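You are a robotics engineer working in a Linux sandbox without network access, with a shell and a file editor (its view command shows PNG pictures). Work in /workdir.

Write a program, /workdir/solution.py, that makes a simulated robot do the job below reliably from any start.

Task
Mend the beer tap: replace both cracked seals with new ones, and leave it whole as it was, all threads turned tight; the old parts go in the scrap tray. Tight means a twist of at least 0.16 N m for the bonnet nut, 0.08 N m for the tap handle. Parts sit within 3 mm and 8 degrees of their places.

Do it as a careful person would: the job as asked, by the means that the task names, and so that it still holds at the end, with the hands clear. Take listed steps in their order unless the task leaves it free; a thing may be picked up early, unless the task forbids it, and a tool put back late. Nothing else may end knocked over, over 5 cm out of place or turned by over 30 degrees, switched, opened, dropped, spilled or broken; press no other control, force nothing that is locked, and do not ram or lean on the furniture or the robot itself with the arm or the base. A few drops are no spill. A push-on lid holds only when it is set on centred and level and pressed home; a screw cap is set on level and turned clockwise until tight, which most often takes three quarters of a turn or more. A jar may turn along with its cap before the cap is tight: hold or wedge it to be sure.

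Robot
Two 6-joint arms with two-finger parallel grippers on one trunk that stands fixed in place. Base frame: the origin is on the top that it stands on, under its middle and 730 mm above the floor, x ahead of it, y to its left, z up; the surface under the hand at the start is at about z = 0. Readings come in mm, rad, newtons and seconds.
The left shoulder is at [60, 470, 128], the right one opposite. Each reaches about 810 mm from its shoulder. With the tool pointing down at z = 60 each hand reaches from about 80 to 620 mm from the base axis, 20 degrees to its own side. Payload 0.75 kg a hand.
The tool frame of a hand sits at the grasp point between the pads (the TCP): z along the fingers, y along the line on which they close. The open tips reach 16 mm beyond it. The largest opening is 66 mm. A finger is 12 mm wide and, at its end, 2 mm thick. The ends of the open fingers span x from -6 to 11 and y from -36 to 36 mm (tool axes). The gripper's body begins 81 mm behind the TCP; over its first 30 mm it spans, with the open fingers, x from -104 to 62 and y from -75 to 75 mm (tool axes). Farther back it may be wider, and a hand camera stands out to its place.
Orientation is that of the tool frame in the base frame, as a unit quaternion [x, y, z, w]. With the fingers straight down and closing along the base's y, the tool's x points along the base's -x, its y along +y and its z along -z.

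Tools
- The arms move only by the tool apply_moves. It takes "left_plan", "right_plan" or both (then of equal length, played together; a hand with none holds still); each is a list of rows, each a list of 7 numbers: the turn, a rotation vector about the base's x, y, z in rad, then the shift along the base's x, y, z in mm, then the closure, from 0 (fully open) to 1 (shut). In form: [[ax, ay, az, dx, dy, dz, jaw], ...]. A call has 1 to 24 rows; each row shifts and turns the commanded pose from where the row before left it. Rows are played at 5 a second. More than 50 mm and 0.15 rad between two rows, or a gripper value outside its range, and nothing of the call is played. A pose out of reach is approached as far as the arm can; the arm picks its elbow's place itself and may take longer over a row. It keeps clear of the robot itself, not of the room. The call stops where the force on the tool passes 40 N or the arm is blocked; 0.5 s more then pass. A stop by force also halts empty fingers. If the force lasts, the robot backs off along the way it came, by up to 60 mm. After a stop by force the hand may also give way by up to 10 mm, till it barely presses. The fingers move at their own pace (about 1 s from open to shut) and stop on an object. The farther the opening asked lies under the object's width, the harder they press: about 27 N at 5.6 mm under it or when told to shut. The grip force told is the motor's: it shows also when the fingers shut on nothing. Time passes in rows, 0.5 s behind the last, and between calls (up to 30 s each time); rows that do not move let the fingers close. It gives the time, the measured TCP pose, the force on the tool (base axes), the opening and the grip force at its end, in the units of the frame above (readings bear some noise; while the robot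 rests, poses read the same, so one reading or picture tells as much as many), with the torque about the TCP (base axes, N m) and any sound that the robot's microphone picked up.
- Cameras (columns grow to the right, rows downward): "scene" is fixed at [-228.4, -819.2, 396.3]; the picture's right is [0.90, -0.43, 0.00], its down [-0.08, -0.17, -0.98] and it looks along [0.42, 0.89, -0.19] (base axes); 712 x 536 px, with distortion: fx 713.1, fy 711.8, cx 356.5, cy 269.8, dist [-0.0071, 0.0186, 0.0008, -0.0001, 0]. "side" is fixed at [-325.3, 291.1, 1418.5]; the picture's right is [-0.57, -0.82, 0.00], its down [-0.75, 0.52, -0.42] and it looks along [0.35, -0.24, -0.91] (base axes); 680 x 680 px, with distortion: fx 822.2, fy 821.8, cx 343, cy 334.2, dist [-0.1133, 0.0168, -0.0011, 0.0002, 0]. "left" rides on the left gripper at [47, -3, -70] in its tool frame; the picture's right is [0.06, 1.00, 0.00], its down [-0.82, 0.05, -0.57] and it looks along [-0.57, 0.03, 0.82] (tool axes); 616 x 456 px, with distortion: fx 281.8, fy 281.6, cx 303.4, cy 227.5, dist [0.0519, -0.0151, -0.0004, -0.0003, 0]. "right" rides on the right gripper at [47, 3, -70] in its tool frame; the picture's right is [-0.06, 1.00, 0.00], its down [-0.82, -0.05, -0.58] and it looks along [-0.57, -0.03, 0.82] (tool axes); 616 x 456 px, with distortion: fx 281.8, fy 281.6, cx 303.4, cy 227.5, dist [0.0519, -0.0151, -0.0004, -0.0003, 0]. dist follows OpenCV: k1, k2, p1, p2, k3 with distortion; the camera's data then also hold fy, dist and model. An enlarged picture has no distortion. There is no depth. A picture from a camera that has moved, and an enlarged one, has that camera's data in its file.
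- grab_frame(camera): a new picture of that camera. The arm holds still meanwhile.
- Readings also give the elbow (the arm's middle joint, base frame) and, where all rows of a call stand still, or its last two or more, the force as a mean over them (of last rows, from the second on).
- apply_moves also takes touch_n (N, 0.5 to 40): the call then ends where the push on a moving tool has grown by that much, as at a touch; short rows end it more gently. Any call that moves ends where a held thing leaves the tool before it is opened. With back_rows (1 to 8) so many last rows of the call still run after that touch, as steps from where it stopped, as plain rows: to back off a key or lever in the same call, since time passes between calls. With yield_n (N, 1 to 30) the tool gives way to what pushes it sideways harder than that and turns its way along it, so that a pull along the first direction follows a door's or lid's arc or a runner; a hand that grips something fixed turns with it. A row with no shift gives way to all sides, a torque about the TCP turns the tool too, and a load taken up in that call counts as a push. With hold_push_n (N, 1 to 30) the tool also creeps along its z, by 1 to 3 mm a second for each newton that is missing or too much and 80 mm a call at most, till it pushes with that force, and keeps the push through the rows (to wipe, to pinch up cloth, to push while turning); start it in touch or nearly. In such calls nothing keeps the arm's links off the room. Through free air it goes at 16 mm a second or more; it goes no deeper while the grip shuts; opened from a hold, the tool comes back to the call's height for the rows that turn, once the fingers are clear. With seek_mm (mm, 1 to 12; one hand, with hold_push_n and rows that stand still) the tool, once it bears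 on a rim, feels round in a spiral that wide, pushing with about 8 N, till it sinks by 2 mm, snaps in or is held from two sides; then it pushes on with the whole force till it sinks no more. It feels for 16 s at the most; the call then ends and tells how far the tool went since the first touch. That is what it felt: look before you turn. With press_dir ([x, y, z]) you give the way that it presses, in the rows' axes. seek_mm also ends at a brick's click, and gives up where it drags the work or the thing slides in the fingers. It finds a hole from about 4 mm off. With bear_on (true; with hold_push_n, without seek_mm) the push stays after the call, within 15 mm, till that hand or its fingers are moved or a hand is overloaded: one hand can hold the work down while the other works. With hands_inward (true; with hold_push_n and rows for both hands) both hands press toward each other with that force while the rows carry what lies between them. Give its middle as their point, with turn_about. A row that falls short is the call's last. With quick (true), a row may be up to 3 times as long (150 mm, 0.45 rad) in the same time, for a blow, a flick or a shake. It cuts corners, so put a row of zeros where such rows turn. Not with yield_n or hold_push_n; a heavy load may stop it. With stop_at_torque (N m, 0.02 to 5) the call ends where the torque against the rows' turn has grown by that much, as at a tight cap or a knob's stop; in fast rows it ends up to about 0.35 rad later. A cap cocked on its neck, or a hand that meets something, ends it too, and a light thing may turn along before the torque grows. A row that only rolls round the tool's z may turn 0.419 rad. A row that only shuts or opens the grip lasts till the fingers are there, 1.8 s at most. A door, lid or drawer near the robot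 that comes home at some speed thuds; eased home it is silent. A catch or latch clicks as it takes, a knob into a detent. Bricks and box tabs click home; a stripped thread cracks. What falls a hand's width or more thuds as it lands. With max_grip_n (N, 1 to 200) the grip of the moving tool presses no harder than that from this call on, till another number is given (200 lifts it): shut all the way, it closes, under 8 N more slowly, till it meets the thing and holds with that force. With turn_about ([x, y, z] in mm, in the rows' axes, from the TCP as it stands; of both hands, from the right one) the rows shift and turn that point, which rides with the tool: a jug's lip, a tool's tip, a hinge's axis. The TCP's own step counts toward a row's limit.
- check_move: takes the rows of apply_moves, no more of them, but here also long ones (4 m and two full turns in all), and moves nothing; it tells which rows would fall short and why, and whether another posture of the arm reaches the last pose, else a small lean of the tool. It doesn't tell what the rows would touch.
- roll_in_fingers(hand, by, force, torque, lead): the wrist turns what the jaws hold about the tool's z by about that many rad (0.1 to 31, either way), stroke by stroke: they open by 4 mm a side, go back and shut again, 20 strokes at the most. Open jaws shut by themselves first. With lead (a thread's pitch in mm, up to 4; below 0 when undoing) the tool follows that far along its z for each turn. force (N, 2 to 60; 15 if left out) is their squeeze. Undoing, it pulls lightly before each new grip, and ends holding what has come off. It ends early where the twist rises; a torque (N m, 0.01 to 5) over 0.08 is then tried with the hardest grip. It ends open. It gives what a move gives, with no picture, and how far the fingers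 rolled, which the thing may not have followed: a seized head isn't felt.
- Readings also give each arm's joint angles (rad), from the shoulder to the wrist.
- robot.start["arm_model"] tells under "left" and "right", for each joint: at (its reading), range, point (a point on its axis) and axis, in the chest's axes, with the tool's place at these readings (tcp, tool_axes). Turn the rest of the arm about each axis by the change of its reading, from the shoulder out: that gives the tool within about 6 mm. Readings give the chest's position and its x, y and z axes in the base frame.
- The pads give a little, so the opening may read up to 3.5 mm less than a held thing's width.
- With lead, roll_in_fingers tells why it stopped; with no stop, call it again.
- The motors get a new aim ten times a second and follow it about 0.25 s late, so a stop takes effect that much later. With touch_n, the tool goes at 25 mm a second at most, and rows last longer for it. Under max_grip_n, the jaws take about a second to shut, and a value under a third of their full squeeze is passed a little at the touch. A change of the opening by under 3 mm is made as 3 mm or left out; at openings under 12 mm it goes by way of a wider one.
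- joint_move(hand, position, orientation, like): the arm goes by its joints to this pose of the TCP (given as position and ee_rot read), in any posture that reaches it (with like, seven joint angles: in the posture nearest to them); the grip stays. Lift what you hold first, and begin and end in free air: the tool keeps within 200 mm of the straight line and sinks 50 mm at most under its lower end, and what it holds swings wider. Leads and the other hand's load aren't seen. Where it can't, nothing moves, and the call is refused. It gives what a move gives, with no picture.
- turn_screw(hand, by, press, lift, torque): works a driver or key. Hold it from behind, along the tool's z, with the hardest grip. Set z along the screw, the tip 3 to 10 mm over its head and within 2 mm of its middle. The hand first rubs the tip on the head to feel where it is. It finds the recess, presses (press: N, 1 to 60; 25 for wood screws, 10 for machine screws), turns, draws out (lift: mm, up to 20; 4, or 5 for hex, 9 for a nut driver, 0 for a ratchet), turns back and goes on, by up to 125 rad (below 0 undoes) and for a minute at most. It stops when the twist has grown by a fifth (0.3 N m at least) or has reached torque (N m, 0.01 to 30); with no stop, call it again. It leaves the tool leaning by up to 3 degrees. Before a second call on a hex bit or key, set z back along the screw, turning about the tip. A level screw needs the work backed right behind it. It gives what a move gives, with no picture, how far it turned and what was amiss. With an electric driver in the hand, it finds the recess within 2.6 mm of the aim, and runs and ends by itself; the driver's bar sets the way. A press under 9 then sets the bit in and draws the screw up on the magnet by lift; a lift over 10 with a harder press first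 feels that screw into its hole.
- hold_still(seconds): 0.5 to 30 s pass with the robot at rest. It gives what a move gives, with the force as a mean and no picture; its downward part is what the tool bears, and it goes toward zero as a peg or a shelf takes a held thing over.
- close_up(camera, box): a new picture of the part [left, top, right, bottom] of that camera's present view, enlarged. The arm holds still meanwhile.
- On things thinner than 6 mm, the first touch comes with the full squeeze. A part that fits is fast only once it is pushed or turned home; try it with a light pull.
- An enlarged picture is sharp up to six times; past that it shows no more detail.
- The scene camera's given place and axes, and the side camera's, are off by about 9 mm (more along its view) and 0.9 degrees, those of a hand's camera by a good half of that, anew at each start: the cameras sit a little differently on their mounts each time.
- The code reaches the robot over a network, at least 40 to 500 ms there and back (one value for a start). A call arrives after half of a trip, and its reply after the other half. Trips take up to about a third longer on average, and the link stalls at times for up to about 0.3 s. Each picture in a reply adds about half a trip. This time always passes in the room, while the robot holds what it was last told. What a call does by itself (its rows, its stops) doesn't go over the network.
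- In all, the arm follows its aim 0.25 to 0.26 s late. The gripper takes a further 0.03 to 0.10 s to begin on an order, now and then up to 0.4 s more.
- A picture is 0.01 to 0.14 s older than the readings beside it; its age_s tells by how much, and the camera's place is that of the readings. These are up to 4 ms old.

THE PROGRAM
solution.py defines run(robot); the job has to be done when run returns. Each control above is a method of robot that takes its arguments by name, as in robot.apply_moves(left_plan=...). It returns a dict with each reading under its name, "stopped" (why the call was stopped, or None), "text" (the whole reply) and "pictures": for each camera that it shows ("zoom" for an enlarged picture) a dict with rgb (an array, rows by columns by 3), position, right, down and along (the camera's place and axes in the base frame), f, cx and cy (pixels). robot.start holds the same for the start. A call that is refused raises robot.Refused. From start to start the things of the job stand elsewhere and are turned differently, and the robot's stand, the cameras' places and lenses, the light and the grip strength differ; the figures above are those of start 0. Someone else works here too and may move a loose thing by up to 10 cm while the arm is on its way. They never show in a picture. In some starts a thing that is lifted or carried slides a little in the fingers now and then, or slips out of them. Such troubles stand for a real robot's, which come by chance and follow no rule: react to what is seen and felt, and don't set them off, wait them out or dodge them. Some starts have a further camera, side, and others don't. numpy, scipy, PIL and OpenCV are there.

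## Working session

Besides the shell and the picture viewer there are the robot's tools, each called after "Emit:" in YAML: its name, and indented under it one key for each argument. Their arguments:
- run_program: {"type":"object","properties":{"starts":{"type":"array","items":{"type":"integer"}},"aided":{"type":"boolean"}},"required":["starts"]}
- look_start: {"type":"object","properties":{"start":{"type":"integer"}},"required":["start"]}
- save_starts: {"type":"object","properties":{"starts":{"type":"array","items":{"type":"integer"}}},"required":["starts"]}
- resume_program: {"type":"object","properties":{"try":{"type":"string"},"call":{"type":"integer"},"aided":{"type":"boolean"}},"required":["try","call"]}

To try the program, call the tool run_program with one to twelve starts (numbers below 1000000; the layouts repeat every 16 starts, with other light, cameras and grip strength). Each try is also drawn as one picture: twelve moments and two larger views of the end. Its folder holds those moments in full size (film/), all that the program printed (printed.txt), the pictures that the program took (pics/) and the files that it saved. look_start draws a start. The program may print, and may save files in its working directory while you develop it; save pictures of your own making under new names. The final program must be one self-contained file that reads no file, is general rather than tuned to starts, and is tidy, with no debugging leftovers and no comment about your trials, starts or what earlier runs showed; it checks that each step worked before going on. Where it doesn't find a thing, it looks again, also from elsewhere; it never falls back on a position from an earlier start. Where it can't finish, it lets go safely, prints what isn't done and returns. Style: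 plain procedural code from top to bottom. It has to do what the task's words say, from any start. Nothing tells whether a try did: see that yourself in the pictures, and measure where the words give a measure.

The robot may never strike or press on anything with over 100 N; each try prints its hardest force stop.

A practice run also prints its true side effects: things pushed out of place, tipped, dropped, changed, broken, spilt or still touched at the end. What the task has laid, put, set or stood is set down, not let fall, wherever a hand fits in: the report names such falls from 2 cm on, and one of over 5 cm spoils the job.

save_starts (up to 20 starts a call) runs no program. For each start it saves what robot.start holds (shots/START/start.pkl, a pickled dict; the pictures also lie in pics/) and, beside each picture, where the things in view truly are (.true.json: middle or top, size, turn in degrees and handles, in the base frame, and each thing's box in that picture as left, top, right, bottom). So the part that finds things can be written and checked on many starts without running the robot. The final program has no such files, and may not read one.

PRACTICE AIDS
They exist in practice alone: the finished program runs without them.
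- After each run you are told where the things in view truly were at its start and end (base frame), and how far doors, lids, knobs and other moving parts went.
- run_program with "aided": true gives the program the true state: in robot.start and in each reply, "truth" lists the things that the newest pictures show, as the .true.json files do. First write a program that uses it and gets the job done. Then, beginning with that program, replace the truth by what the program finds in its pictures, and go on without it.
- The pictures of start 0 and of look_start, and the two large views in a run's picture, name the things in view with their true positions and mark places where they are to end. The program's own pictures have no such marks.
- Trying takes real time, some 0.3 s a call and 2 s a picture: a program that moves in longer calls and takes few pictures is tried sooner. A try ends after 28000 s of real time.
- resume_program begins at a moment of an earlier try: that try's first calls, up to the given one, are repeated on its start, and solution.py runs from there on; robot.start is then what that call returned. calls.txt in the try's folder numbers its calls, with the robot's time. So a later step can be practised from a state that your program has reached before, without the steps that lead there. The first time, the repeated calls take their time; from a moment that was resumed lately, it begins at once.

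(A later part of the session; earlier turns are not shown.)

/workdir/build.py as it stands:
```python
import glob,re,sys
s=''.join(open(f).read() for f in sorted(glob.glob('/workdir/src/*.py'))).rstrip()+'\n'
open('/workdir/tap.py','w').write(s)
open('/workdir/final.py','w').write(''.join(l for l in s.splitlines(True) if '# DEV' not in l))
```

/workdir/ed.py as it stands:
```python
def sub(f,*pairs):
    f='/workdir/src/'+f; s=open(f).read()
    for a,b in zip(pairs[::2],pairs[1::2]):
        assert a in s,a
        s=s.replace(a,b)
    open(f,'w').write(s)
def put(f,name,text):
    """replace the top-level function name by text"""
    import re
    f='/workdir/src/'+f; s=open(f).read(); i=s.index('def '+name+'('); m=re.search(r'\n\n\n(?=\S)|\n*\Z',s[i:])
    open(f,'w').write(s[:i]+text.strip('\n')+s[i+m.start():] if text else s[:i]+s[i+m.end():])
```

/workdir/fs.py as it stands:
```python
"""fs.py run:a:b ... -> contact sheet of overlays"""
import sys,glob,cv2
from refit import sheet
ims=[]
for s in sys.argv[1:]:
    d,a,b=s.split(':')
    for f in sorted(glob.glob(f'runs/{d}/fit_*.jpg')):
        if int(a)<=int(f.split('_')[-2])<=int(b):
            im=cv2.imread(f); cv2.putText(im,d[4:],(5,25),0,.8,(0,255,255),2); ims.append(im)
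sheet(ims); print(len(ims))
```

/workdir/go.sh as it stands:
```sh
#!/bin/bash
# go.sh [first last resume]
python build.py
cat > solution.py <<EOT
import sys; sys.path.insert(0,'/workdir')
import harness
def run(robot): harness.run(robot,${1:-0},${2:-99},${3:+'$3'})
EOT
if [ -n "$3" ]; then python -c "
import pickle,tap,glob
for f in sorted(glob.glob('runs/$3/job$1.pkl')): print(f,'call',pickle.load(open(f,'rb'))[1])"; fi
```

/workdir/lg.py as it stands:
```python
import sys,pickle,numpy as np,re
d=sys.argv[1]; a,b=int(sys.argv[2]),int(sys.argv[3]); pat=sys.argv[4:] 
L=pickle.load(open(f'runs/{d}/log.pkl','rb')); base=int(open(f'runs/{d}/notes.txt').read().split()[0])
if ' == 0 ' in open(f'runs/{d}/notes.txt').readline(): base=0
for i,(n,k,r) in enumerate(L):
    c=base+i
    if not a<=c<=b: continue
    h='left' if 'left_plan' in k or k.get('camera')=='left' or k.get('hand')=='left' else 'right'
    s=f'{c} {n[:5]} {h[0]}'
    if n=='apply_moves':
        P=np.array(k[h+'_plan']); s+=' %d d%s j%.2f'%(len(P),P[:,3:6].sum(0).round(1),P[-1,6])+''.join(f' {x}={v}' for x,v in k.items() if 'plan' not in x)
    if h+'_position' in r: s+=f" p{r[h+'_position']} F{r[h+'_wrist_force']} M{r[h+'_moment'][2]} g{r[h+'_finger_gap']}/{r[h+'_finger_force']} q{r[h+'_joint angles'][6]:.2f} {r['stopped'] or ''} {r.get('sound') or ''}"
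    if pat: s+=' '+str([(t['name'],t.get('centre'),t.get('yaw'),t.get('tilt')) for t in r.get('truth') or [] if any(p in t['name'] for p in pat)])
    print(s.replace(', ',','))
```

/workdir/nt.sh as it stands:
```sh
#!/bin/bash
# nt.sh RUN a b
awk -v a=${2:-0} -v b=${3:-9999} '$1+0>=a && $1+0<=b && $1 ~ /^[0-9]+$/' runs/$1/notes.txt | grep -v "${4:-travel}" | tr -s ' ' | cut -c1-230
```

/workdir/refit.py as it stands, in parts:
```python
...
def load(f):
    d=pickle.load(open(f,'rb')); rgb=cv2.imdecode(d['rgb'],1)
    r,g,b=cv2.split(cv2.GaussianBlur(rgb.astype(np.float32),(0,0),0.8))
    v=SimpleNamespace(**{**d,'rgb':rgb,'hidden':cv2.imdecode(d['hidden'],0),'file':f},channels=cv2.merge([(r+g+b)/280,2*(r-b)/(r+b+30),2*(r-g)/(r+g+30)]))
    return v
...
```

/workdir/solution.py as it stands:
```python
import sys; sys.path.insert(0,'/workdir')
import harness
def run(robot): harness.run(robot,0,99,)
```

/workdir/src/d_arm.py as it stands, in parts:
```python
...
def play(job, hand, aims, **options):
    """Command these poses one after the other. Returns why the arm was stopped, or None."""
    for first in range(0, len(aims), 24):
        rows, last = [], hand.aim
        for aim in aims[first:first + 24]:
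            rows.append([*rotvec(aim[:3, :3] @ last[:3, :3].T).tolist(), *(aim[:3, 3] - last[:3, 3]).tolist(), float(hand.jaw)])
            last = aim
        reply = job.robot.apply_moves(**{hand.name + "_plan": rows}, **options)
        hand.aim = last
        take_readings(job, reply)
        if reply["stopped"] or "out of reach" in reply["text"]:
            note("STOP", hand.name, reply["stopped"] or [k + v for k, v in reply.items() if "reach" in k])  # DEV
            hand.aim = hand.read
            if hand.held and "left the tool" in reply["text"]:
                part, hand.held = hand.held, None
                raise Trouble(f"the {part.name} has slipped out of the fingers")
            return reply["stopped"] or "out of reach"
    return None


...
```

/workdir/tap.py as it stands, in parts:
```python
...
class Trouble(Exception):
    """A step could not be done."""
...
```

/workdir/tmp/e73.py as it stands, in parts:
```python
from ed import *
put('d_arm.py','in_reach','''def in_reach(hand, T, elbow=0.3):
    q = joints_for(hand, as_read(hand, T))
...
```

```bash
cd /workdir && cat > tmp/e77.py <<'EOF'
from ed import *
sub('d_arm.py','''            if hand.held and "left the tool" in reply["text"]:
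                part, hand.held = hand.held, None
                raise Trouble(f"the {part.name} has slipped out of the fingers")
''','''            for loser in job.hands:
                if loser.held and f"({loser.name} hand): the held thing left the tool" in reply["text"]:
                    part, loser.held = loser.held, None
                    raise Trouble(f"the {part.name} has slipped out of the fingers")
''')
EOF
PYTHONPATH=. python tmp/e77.py && ./go.sh; cat > slides.py <<'EOF'
"""largest change of a held thing's true place relative to the tool, per hold"""
import pickle,glob,sys,numpy as np
from scipy.spatial.transform import Rotation as R
for d in sorted(glob.glob('runs/'+sys.argv[1])):
    try: L=pickle.load(open(d+'/log.pkl','rb'))
    except: continue
    if len(L)<400: continue
    N=[l.split() for l in open(d+'/notes.txt') if 'in hand' in l or 'TAKE' in l]
    out=[]; last=None
    for l in N:
        if 'TAKE' in l: name=' '.join(l[3:]); last=None; continue
        v=np.array([float(x.strip('[]')) for x in l[5:11]]); 
        if last is not None and name!='lever' and (np.abs(v-last)[:3].max()>2.5 or np.abs(v-last)[3:].max()>5): out.append(f'{l[0]} {name} {np.round(v-last,0)[[0,2,4]]}')
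        if last is not None and name=='lever' and np.abs(v-last)[3:].max()>4: out.append(f'{l[0]} {name} {np.round(v-last,0)[[0,2,4]]}')
        last=v
    S=[(i,r['sound']) for i,(n,k,r) in enumerate(L) if r.get('sound')]
    print(d[5:],out,S[:4])
EOF
python slides.py '0[56][1457]_start*'
```

```text
051_start0 ['275 lower new seal [-2. 23.  0.]'] []
051_start3 ['320 lower new seal [-3. 18. -1.]'] []
051_start6 ['271 lower new seal [ 9. 20. 16.]', '294 lower new seal [-2. -3. -3.]', '387 bonnet nut [0. 3. 4.]'] []
054_start1 ['295 lower new seal [-2. 22.  3.]'] []
054_start10 ['224 lower cracked seal [ 2. -0. 11.]', '284 lower new seal [-3. 20.  3.]'] []
054_start3 ['292 lower new seal [  0.  21. -10.]', '315 lower new seal [-4.  1. -9.]', '318 lower new seal [ -3.  -0. -10.]', '321 lower new seal [4. 2. 1.]'] []
054_start5 ['185 upper cracked seal [ 2.  0. 27.]', '294 lower new seal [-1. 22. 16.]', '409 bonnet nut [ 2. -4. 14.]'] []
054_start8 ['279 lower new seal [ 2. 22. 12.]', '286 lower new seal [-6. -0. -8.]'] []
054_start9 ['268 lower new seal [ 2. 24. -1.]'] []
057_start1 ['341 lower new seal [-2. 24.  5.]'] []
057_start11 ['344 lower new seal [-2. 18.  6.]'] []
057_start13 ['380 lower new seal [-3. 17. 16.]'] []
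057_start2 ['402 lower new seal [-7. 19. -8.]'] []
057_start3 ['458 lower new seal [-1. 20.  7.]'] []
057_start7 ['463 lower new seal [-2. 24. -2.]'] []
065_start12 ['376 lower new seal [ -2.  20. -18.]'] []
065_start14 ['356 lower new seal [-7. 23. -1.]'] []
065_start15 ['381 lower new seal [-1. 20.  6.]', '477 bonnet nut [1. 3. 2.]'] []
065_start19 [] []
065_start23 ['363 lower new seal [-2. 23.  0.]'] []
065_start4 ['352 lower new seal [-12.  25.   9.]'] []
```

Emit:
run_program:
  starts: [19,16,17,21,24,25,26,27]
  aided: true

```text
start 19: the program ran to its end; ended at 945 s after 532 calls; force stops 0; side effects: none; picture: runs/066_start19/film.png
truly, at the start (base frame, mm): new seal middle [317.0, 185.0, 5.0], turned 43.0 degrees; tap lever middle [175.0, 0.0, 109.0], turned -90.0 degrees; new seal middle [81.0, 6.0, 5.0], turned -64.0 degrees; bonnet nut middle [175.0, 0.0, 103.0], turned -90.0 degrees; tap handle middle [175.0, 0.0, 175.0], turned -90.0 degrees; tap scrap top [175.0, -274.0, 4.0], turned -107.0 degrees; leaflet middle [469.0, 99.0, 133.0], turned -90.0 degrees; spares block middle [215.0, 199.0, 8.0], turned -106.0 degrees; scrap tray middle [175.0, -274.0, 13.0], turned -107.0 degrees
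truly, at the end (base frame, mm): new seal middle [176.0, 0.0, 93.0], turned -23.0 degrees; tap lever middle [176.0, 0.0, 110.0], turned -97.0 degrees; new seal middle [81.0, 6.0, 5.0], turned -64.0 degrees; bonnet nut middle [177.0, -122.0, 20.0], turned -139.0 degrees; tap handle middle [117.0, 120.0, 35.0], turned -24.0 degrees; cracked seal middle [171.0, -302.0, 9.0], turned -59.0 degrees; cracked seal middle [184.0, -258.0, 9.0], turned -60.0 degrees; tap scrap top [175.0, -274.0, 4.0], turned -107.0 degrees; scrap tray middle [175.0, -274.0, 13.0], turned -107.0 degrees; spares block middle [215.0, 199.0, 8.0], turned -106.0 degrees; leaflet middle [469.0, 99.0, 133.0], turned -90.0 degrees
532 ['465 == 9 fit the upper new seal'] Trouble("the left hand doesn't get where it is sent") 
466  left hand can't get at the upper new seal | 476  left arm was stopped on its way: out of reach | 486  left arm was stopped on its way: out of reach | 496  left arm was stopped on its way: out of reach | 506  left arm was stopped on its way: out of reach | 532  left hand doesn't get where it is sent

start 16: the program ran to its end; ended at 968 s after 641 calls; force stops 0; side effects: none; picture: runs/066_start16/film.png
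truly, at the start (base frame, mm): new seal middle [105.0, 112.0, 5.0], turned 77.0 degrees; tap lever middle [125.0, -50.0, 109.0], turned -90.0 degrees; new seal middle [159.0, -115.0, 11.0], turned -80.0 degrees; bonnet nut middle [125.0, -50.0, 103.0], turned -90.0 degrees; tap handle middle [125.0, -50.0, 175.0], turned -90.0 degrees; tap scrap top [77.0, -318.0, 4.0], turned -82.0 degrees; scrap tray middle [77.0, -318.0, 13.0], turned -82.0 degrees; spares block middle [196.0, 199.0, 8.0], turned -78.0 degrees
truly, at the end (base frame, mm): new seal middle [125.0, -51.0, 93.0], turned 158.0 degrees; tap lever middle [125.0, -50.0, 109.0], turned -91.0 degrees; new seal middle [126.0, -50.0, 113.0], turned -151.0 degrees; bonnet nut middle [125.0, -50.0, 103.0], turned 111.0 degrees; tap handle middle [125.0, -51.0, 175.0], turned 70.0 degrees; cracked seal middle [87.0, -341.0, 9.0], turned 112.0 degrees; cracked seal middle [74.0, -297.0, 9.0], turned -21.0 degrees; tap scrap top [77.0, -318.0, 4.0], turned -82.0 degrees; scrap tray middle [77.0, -318.0, 13.0], turned -82.0 degrees; spares block middle [196.0, 199.0, 8.0], turned -78.0 degrees; leaflet middle [359.0, 35.0, 133.0], turned -89.0 degrees
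done 641
414  upper new seal can't be lined up with the tap

start 17: the program ran to its end; ended at 1334 s after 844 calls; force stops 0; side effects: none; picture: runs/066_start17/film.png
truly, at the start (base frame, mm): new seal middle [215.0, 105.0, 5.0], turned 67.0 degrees; tap lever middle [125.0, 0.0, 109.0], turned -90.0 degrees; new seal middle [203.0, -21.0, 13.0], turned -179.0 degrees; bonnet nut middle [125.0, 0.0, 103.0], turned -90.0 degrees; tap handle middle [125.0, 0.0, 175.0], turned -90.0 degrees; tap scrap top [190.0, -241.0, 4.0], turned -59.0 degrees; scrap tray middle [190.0, -241.0, 13.0], turned -59.0 degrees; leaflet middle [411.0, 43.0, 133.0], turned -89.0 degrees; spares block middle [201.0, 243.0, 8.0], turned -68.0 degrees
truly, at the end (base frame, mm): new seal middle [125.0, -1.0, 93.0], turned 159.0 degrees; tap lever middle [125.0, 0.0, 109.0], turned -91.0 degrees; new seal middle [125.0, 0.0, 113.0], turned 56.0 degrees; bonnet nut middle [125.0, 0.0, 103.0], turned 103.0 degrees; tap handle middle [125.0, -1.0, 175.0], turned 69.0 degrees; cracked seal middle [200.0, -261.0, 9.0], turned -140.0 degrees; cracked seal middle [176.0, -221.0, 9.0], turned -104.0 degrees; tap scrap top [190.0, -241.0, 4.0], turned -59.0 degrees; scrap tray middle [190.0, -241.0, 13.0], turned -59.0 degrees; spares block middle [201.0, 243.0, 8.0], turned -68.0 degrees; leaflet middle [411.0, 43.0, 133.0], turned -89.0 degrees
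done 844
527  lower new seal can't be found | 602  upper new seal can't be lined up with the tap

start 21: the program ran to its end; ended at 1084 s after 665 calls; force stops 0; side effects: none; picture: runs/066_start21/film.png
truly, at the start (base frame, mm): new seal middle [271.0, 112.0, 5.0], turned -19.0 degrees; tap lever middle [225.0, 0.0, 109.0], turned -90.0 degrees; new seal middle [298.0, 213.0, 5.0], turned 154.0 degrees; bonnet nut middle [225.0, 0.0, 103.0], turned -90.0 degrees; tap handle middle [225.0, 0.0, 175.0], turned -90.0 degrees; tap scrap top [134.0, -193.0, 4.0], turned -110.0 degrees; leaflet middle [479.0, 95.0, 133.0], turned -97.0 degrees; scrap tray middle [134.0, -193.0, 13.0], turned -110.0 degrees; spares block middle [157.0, 235.0, 8.0], turned -96.0 degrees
truly, at the end (base frame, mm): new seal middle [225.0, 0.0, 93.0], turned 66.0 degrees; tap lever middle [224.0, 0.0, 109.0], turned -88.0 degrees; new seal middle [224.0, 0.0, 113.0], turned 159.0 degrees; bonnet nut middle [225.0, 0.0, 103.0], turned 98.0 degrees; tap handle middle [224.0, 0.0, 175.0], turned 65.0 degrees; cracked seal middle [127.0, -217.0, 9.0], turned -71.0 degrees; cracked seal middle [144.0, -172.0, 9.0], turned -51.0 degrees; tap scrap top [134.0, -193.0, 4.0], turned -110.0 degrees; spares block middle [157.0, 235.0, 8.0], turned -96.0 degrees; scrap tray middle [134.0, -193.0, 13.0], turned -110.0 degrees; leaflet middle [479.0, 95.0, 133.0], turned -97.0 degrees
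done 665

start 24: the program ran to its end; ended at 1233 s after 660 calls; force stops 0; side effects: none; picture: runs/066_start24/film.png
truly, at the start (base frame, mm): new seal middle [192.0, 105.0, 5.0], turned 74.0 degrees; tap lever middle [125.0, 0.0, 109.0], turned -90.0 degrees; new seal middle [110.0, 286.0, 11.0], turned -175.0 degrees; bonnet nut middle [125.0, 0.0, 103.0], turned -90.0 degrees; tap handle middle [125.0, 0.0, 175.0], turned -90.0 degrees; tap scrap top [284.0, -213.0, 4.0], turned -95.0 degrees; leaflet middle [351.0, 96.0, 133.0], turned -97.0 degrees; spares block middle [89.0, 218.0, 8.0], turned -84.0 degrees; scrap tray middle [284.0, -213.0, 13.0], turned -95.0 degrees
truly, at the end (base frame, mm): new seal middle [125.0, -1.0, 93.0], turned 157.0 degrees; tap lever middle [126.0, 0.0, 109.0], turned -92.0 degrees; new seal middle [125.0, 0.0, 113.0], turned -65.0 degrees; bonnet nut middle [125.0, 0.0, 103.0], turned 100.0 degrees; tap handle middle [126.0, 0.0, 175.0], turned 75.0 degrees; cracked seal middle [280.0, -239.0, 9.0], turned -121.0 degrees; cracked seal middle [284.0, -189.0, 9.0], turned -161.0 degrees; tap scrap top [284.0, -213.0, 4.0], turned -95.0 degrees; scrap tray middle [284.0, -213.0, 13.0], turned -95.0 degrees; spares block middle [88.0, 218.0, 8.0], turned -83.0 degrees; leaflet middle [351.0, 96.0, 133.0], turned -97.0 degrees
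done 660

start 25: the program ran to its end; ended at 1012 s after 647 calls; force stops 1, the hardest at 40 N; side effects: none; picture: runs/066_start25/film.png
truly, at the start (base frame, mm): new seal middle [261.0, 200.0, 5.0], turned -57.0 degrees; tap lever middle [175.0, -50.0, 109.0], turned -90.0 degrees; new seal middle [258.0, -23.0, 13.0], turned 24.0 degrees; bonnet nut middle [175.0, -50.0, 103.0], turned -90.0 degrees; tap handle middle [175.0, -50.0, 175.0], turned -90.0 degrees; tap scrap top [217.0, -260.0, 4.0], turned -80.0 degrees; scrap tray middle [217.0, -260.0, 13.0], turned -80.0 degrees; leaflet middle [426.0, -15.0, 133.0], turned -84.0 degrees; spares block middle [120.0, 61.0, 8.0], turned -115.0 degrees
truly, at the end (base frame, mm): new seal middle [176.0, -51.0, 113.0], turned 14.0 degrees; tap lever middle [175.0, -51.0, 109.0], turned -90.0 degrees; new seal middle [176.0, -51.0, 93.0], turned 81.0 degrees; bonnet nut middle [175.0, -50.0, 103.0], turned 101.0 degrees; tap handle middle [175.0, -51.0, 175.0], turned 62.0 degrees; cracked seal middle [222.0, -285.0, 9.0], turned -26.0 degrees; cracked seal middle [216.0, -237.0, 9.0], turned -125.0 degrees; tap scrap top [217.0, -260.0, 4.0], turned -80.0 degrees; scrap tray middle [217.0, -260.0, 13.0], turned -80.0 degrees; spares block middle [120.0, 61.0, 8.0], turned -115.0 degrees; leaflet middle [426.0, -15.0, 133.0], turned -84.0 degrees
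done 647
306  right arm was stopped on its way: stopped in row 3 (right hand): the force on the tool passed its limit at 40 N (the readings are from after the stop); the commanded pose is now the measured one | 312  lower new seal isn't in the fingers

start 26: the program ran to its end; ended at 1446 s after 802 calls; force stops 0; side effects: none; picture: runs/066_start26/film.png
truly, at the start (base frame, mm): new seal middle [354.0, 111.0, 11.0], turned 109.0 degrees; tap lever middle [275.0, 50.0, 109.0], turned -90.0 degrees; new seal middle [145.0, 49.0, 5.0], turned -161.0 degrees; bonnet nut middle [275.0, 50.0, 103.0], turned -90.0 degrees; tap handle middle [275.0, 50.0, 175.0], turned -90.0 degrees; tap scrap top [275.0, -165.0, 4.0], turned -58.0 degrees; scrap tray middle [275.0, -165.0, 13.0], turned -58.0 degrees; spares block middle [238.0, 242.0, 8.0], turned -58.0 degrees; leaflet middle [542.0, 112.0, 133.0], turned -93.0 degrees
truly, at the end (base frame, mm): new seal middle [275.0, 49.0, 113.0], turned 170.0 degrees; new seal middle [275.0, 50.0, 93.0], turned 112.0 degrees; bonnet nut middle [275.0, 50.0, 103.0], turned 112.0 degrees; tap handle middle [275.0, 50.0, 175.0], turned 68.0 degrees; cracked seal middle [293.0, -190.0, 9.0], turned -50.0 degrees; cracked seal middle [268.0, -140.0, 9.0], turned -3.0 degrees; tap scrap top [275.0, -165.0, 4.0], turned -58.0 degrees; spares block middle [238.0, 242.0, 8.0], turned -58.0 degrees; scrap tray middle [275.0, -165.0, 13.0], turned -58.0 degrees; leaflet middle [542.0, 112.0, 133.0], turned -93.0 degrees; narrow segment middle [208.0, -747.0, 13.0], turned -79.0 degrees; narrow segment middle [313.0, -743.0, 13.0], turned -98.0 degrees
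done 802
316  lower cracked seal isn't in the fingers | 348  lower cracked seal can't be made out | 543  upper new seal isn't in the fingers | 612  bonnet nut isn't where it was

start 27: the program ran to its end; ended at 1067 s after 677 calls; force stops 0; side effects: none; picture: runs/066_start27/film.png
truly, at the start (base frame, mm): new seal middle [213.0, 148.0, 5.0], turned 74.0 degrees; tap lever middle [175.0, 50.0, 109.0], turned -90.0 degrees; new seal middle [285.0, 82.0, 5.0], turned -149.0 degrees; bonnet nut middle [175.0, 50.0, 103.0], turned -90.0 degrees; tap handle middle [175.0, 50.0, 175.0], turned -90.0 degrees; tap scrap top [136.0, -222.0, 4.0], turned -96.0 degrees; leaflet middle [418.0, 44.0, 133.0], turned -90.0 degrees; spares block middle [108.0, 143.0, 8.0], turned -126.0 degrees; scrap tray middle [136.0, -222.0, 13.0], turned -96.0 degrees
truly, at the end (base frame, mm): new seal middle [175.0, 50.0, 113.0], turned 34.0 degrees; tap lever middle [175.0, 50.0, 109.0], turned -91.0 degrees; new seal middle [175.0, 50.0, 93.0], turned -71.0 degrees; bonnet nut middle [175.0, 50.0, 103.0], turned 100.0 degrees; tap handle middle [175.0, 50.0, 175.0], turned 61.0 degrees; tap scrap top [136.0, -222.0, 4.0], turned -96.0 degrees; scrap tray middle [136.0, -222.0, 13.0], turned -96.0 degrees; spares block middle [108.0, 143.0, 8.0], turned -126.0 degrees; leaflet middle [418.0, 44.0, 133.0], turned -90.0 degrees; narrow segment middle [213.0, -743.0, 13.0], turned -98.0 degrees; narrow segment middle [108.0, -747.0, 13.0], turned -79.0 degrees
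done 677
271  lower cracked seal can't be made out
```

```bash
cd /workdir && ./nt.sh 066_start19 465 535 xxx | grep -v "tap \(left\|right\)" | cut -c1-200 | head -40; grep SURVEY runs/066_start19/notes.txt; python lg.py 066_start19 473 476 | cut -c1-200
```

```text
465 part lever 0.86 [0.3 0.5 -1.2] [-0.2 -0.1 0.0]
465 TRUTH [(w seal,176,0,93,-23,0),( lever,176,0,110,-97,0),(w seal,81,6,5,-64,0),(et nut,177,-122,20,-139,0),(handle,117,120,35,-24,0)]
465 == 9 fit the upper new seal
465 ready? left inf
465 HOOK left
466 TROUBLE the left hand can't get at the upper new seal
468 FIND upper new seal
469 travel left [89.6 34.9 60.9] via [239.0 135.9] merit 0.00
474 loose upper new seal 0.86 [82.6 18.7 1.2] 2 8
474 ready? left inf
474 HOOK left
475 grip 12.29 [-20.8 12.0 0.0 60.0]
475 travel left [57.5 43.3 55.7] via [70.7 70.7] merit 0.00
476 STOP left ["left hand out of reach, approached as far as the arm canrow 13 (row 13: the arm would meet the robot's body; short by 6.0 mm and 0.0 rad)"]
476 TROUBLE the left arm was stopped on its way: out of reach
478 FIND upper new seal
479 travel left [81.5 39.3 60.9] via [98.7 60.9] merit -0.96
484 loose upper new seal 0.87 [82.5 19.1 1.5] 3 8
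484 ready? left inf
484 HOOK left
485 grip 11.73 [-20.8 12.0 0.0 60.0]
485 travel left [57.5 43.7 55.7] via [130.7 130.7 130.7] merit 0.00
486 STOP left ["left hand out of reach, approached as far as the arm canrow 17 (row 17: the arm would meet the robot's body; short by 5.0 mm and 0.0 rad)"]
486 TROUBLE the left arm was stopped on its way: out of reach
488 FIND upper new seal
489 travel left [81.5 39.6 60.9] via [99.4 60.9] merit -0.73
494 loose upper new seal 0.86 [82.7 19.1 1.2] 2 8
494 ready? left inf
494 HOOK left
495 grip 11.69 [-20.8 12.0 0.0 60.0]
495 travel left [57.6 43.7 55.7] via [70.7 70.7] merit -0.50
496 STOP left ["left hand out of reach, approached as far as the arm canrow 14 (row 14: the arm would meet the robot's body; short by 5.0 mm and 0.0 rad)"]
496 TROUBLE the left arm was stopped on its way: out of reach
498 FIND upper new seal
499 travel left [81.6 39.7 60.9] via [98.8 60.9] merit -0.72
504 loose upper new seal 0.87 [82.9 19.1 1.6] 3 8
504 ready? left inf
504 HOOK left
505 grip 11.75 [-20.8 12.0 0.0 60.0]
505 travel left [57.8 43.6 55.7] via [70.7 70.7] merit -0.01
42 SURVEY [177.7 10.7 0.0] -1.11 [array([319., 191.]), array([91., 14.])]
473 hold_ r p[221.0,-355.9,194.5] F[0.4,1.0,-0.6] M0.01 g37.0/0.0 q0.63  
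474 close l
475 apply l 2 d[0. 0. 0.] j0.00 max_grip_n=200 p[95.0,37.0,60.8] F[0.1,0.7,3.6] M-0.07 g65.9/0.1 q1.40  
476 apply l 14 d[-31.3   5.1  -7.3] j0.00 p[62.4,38.6,60.9] F[0.7,-0.1,8.0] M-0.23 g65.9/0.0 q2.24  
```

```bash
cd /workdir && ./nt.sh 066_start16 398 414 | cut -c1-140; echo; ./nt.sh 066_start17 585 602 | cut -c1-140; echo; ./nt.sh 066_start27 252 272 | cut -c1-140;  python fs.py 066_start16:411:414 066_start17:599:602 066_start27:256:271
```

```text
398 part upper new seal 0.80 [0.2 0.5 -0.4] [0.6 -0.2 -0.2]
400 settled 1 [-0.1 0.0 -0.7] lag [-1.2 2.7 1.7] [0.4 0.0 0.1] elbow 1.93 [-0.1 0.3 -0.0]
405 pinch 21.40 21.10 2.60
405 gap 21.10
408 in hand 0.80 35 [0.1 0.0 18.7] [0.0 -21.4 0.0]
410 ERR upper new seal [-0.8 -0.8 -0.6] tool [0.5 -0.8 0.9]
410 settled 0 [-0.2 -0.2 -2.0] lag [-1.3 2.6 0.7] [0.5 -0.1 0.1] elbow 1.18 [0.1 -0.3 -0.1]
412 in hand 0.73 35 [0.5 0.1 18.1] [0.1 -20.4 0.0]
414 tap right 0.59 148 [-1.1 3.7 2.1] [0.7 0.1 -0.7]
414 tap right 0.53 137 [-2.4 4.3 3.2] [0.4 -0.3 -0.8]
414 TROUBLE the upper new seal can't be lined up with the tap

586 pinch 21.40 21.60 1.83
586 gap 21.60
589 in hand 0.47 35 [4.0 -0.0 18.1] [0.0 16.0 -0.0]
595 ERR upper new seal [-1.8 -4.5 -0.4] tool [1.7 -4.5 -0.0]
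595 settled 0 [1.8 -1.5 -0.8] lag [-4.0 3.8 2.5] [0.7 -0.4 -0.2] elbow 0.96 [0.0 0.1 -0.1]
597 in hand 0.48 35 [4.0 -0.0 18.1] [0.0 16.0 -0.0]
602 tap right 0.85 274 [2.4 4.2 0.8] [-0.3 -0.2 -1.1]
602 TROUBLE the upper new seal can't be lined up with the tap

254 tap right 0.90 321 [0.0 -0.3 0.6] [-0.1 0.0 0.1]
256 askew lower cracked seal [65.1 0.0 0.0 57.1 60.9 58.9 0.0 38.1 0.0] [-1.5 -0.5 2.9] 13.08
256 grip 11.76 [-1.4 -9.1 0.0 90.5]
259 tap right 0.82 294 [0.4 0.4 1.3] [0.5 -0.4 -0.2]
261 askew lower cracked seal [70.3 0.0 35.9 43.8 41.3 37.5 52.9 37.3 0.0] [-0.7 0.6 -0.4] 0.26
261 grip 9.73 [0.1 0.2 -0.0 -0.1]
264 tap right 0.85 304 [-0.4 -0.3 -1.2] [-0.3 0.3 0.1]
266 askew lower cracked seal [68.8 0.0 0.0 52.4 65.6 55.4 34.4 50.0 0.0] [-1.6 -0.3 2.8] 13.04
266 grip 11.86 [-1.3 -9.1 0.0 90.6]
269 tap right 0.83 295 [0.6 0.2 1.3] [0.4 -0.4 -0.0]
271 askew lower cracked seal [73.0 0.0 41.3 41.5 37.5 34.4 52.2 37.3 0.0] [-0.8 0.7 -0.4] 0.30
271 TROUBLE the lower cracked seal can't be made out
11
```

View /workdir/tmp/m.png

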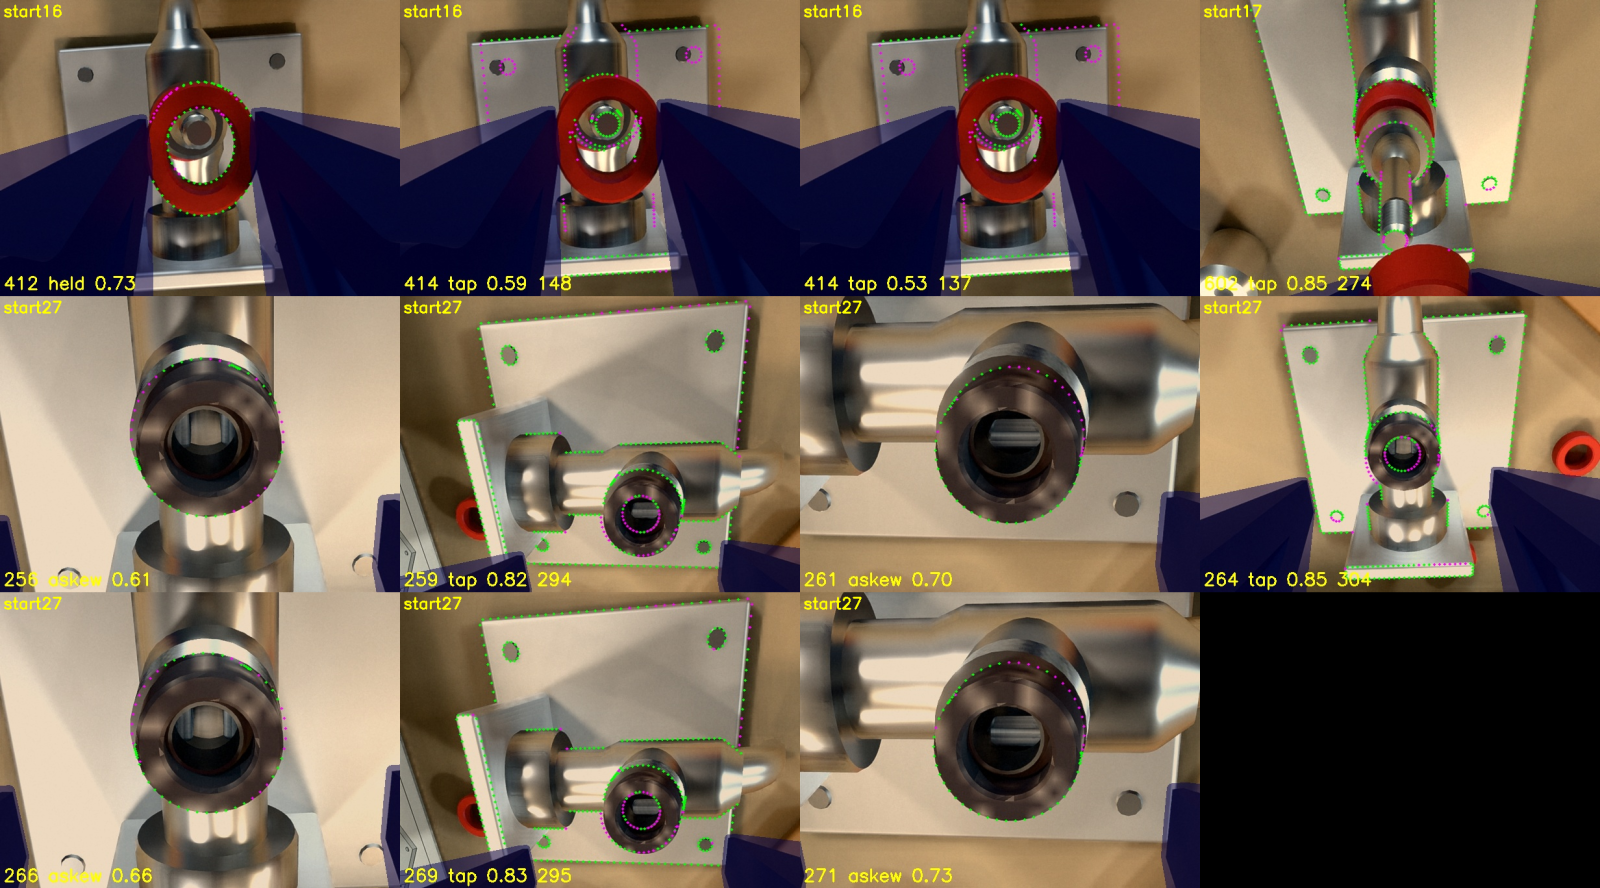

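```bash
cd /workdir; ls; wc -l src/*.py final.py; cat go.sh; ls runs 2>/dev/null | tail -20
```

```text
__pycache__
ba0.py
build.py
cal_data.py
cal_fing.py
cal_he.py
cal_tap.py
cal_tap2.py
cal_tap3.py
cal_tap4.py
dev.py
devlog.py
dq.py
ed.py
final.py
fits.py
fs.py
go.sh
harness.py
he0.py
lay.py
lg.py
models0.py
models1.py
mont.py
nt.sh
off.py
pics
raw.py
refit.py
runs
shots
slides.py
solution.py
src
src_ctx4
src_ctx5
src_ctx6
start0
t_E.py
t_E2.py
t_fing.py
t_he.py
t_map.py
t_map2.py
t_map3.py
t_scale.py
t_tap.py
tap.py
tmp
undef.py
vis.py
    85 src/a_geom.py
   182 src/b_things.py
   110 src/c_edges.py
   168 src/d_arm.py
   390 src/e_see.py
   169 src/f_plan.py
   627 src/g_job.py
  1688 final.py
  3419 total
#!/bin/bash
# go.sh [first last resume]
python build.py
cat > solution.py <<EOT
import sys; sys.path.insert(0,'/workdir')
import harness
def run(robot): harness.run(robot,${1:-0},${2:-99},${3:+'$3'})
EOT
if [ -n "$3" ]; then python -c "
import pickle,tap,glob
for f in sorted(glob.glob('runs/$3/job$1.pkl')): print(f,'call',pickle.load(open(f,'rb'))[1])"; fi
059_start3
060_start7
061_start3
062_start13
063_start13
064_start1
065_start12
065_start14
065_start15
065_start19
065_start23
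065_start4
066_start16
066_start17
066_start19
066_start21
066_start24
066_start25
066_start26
066_start27
```

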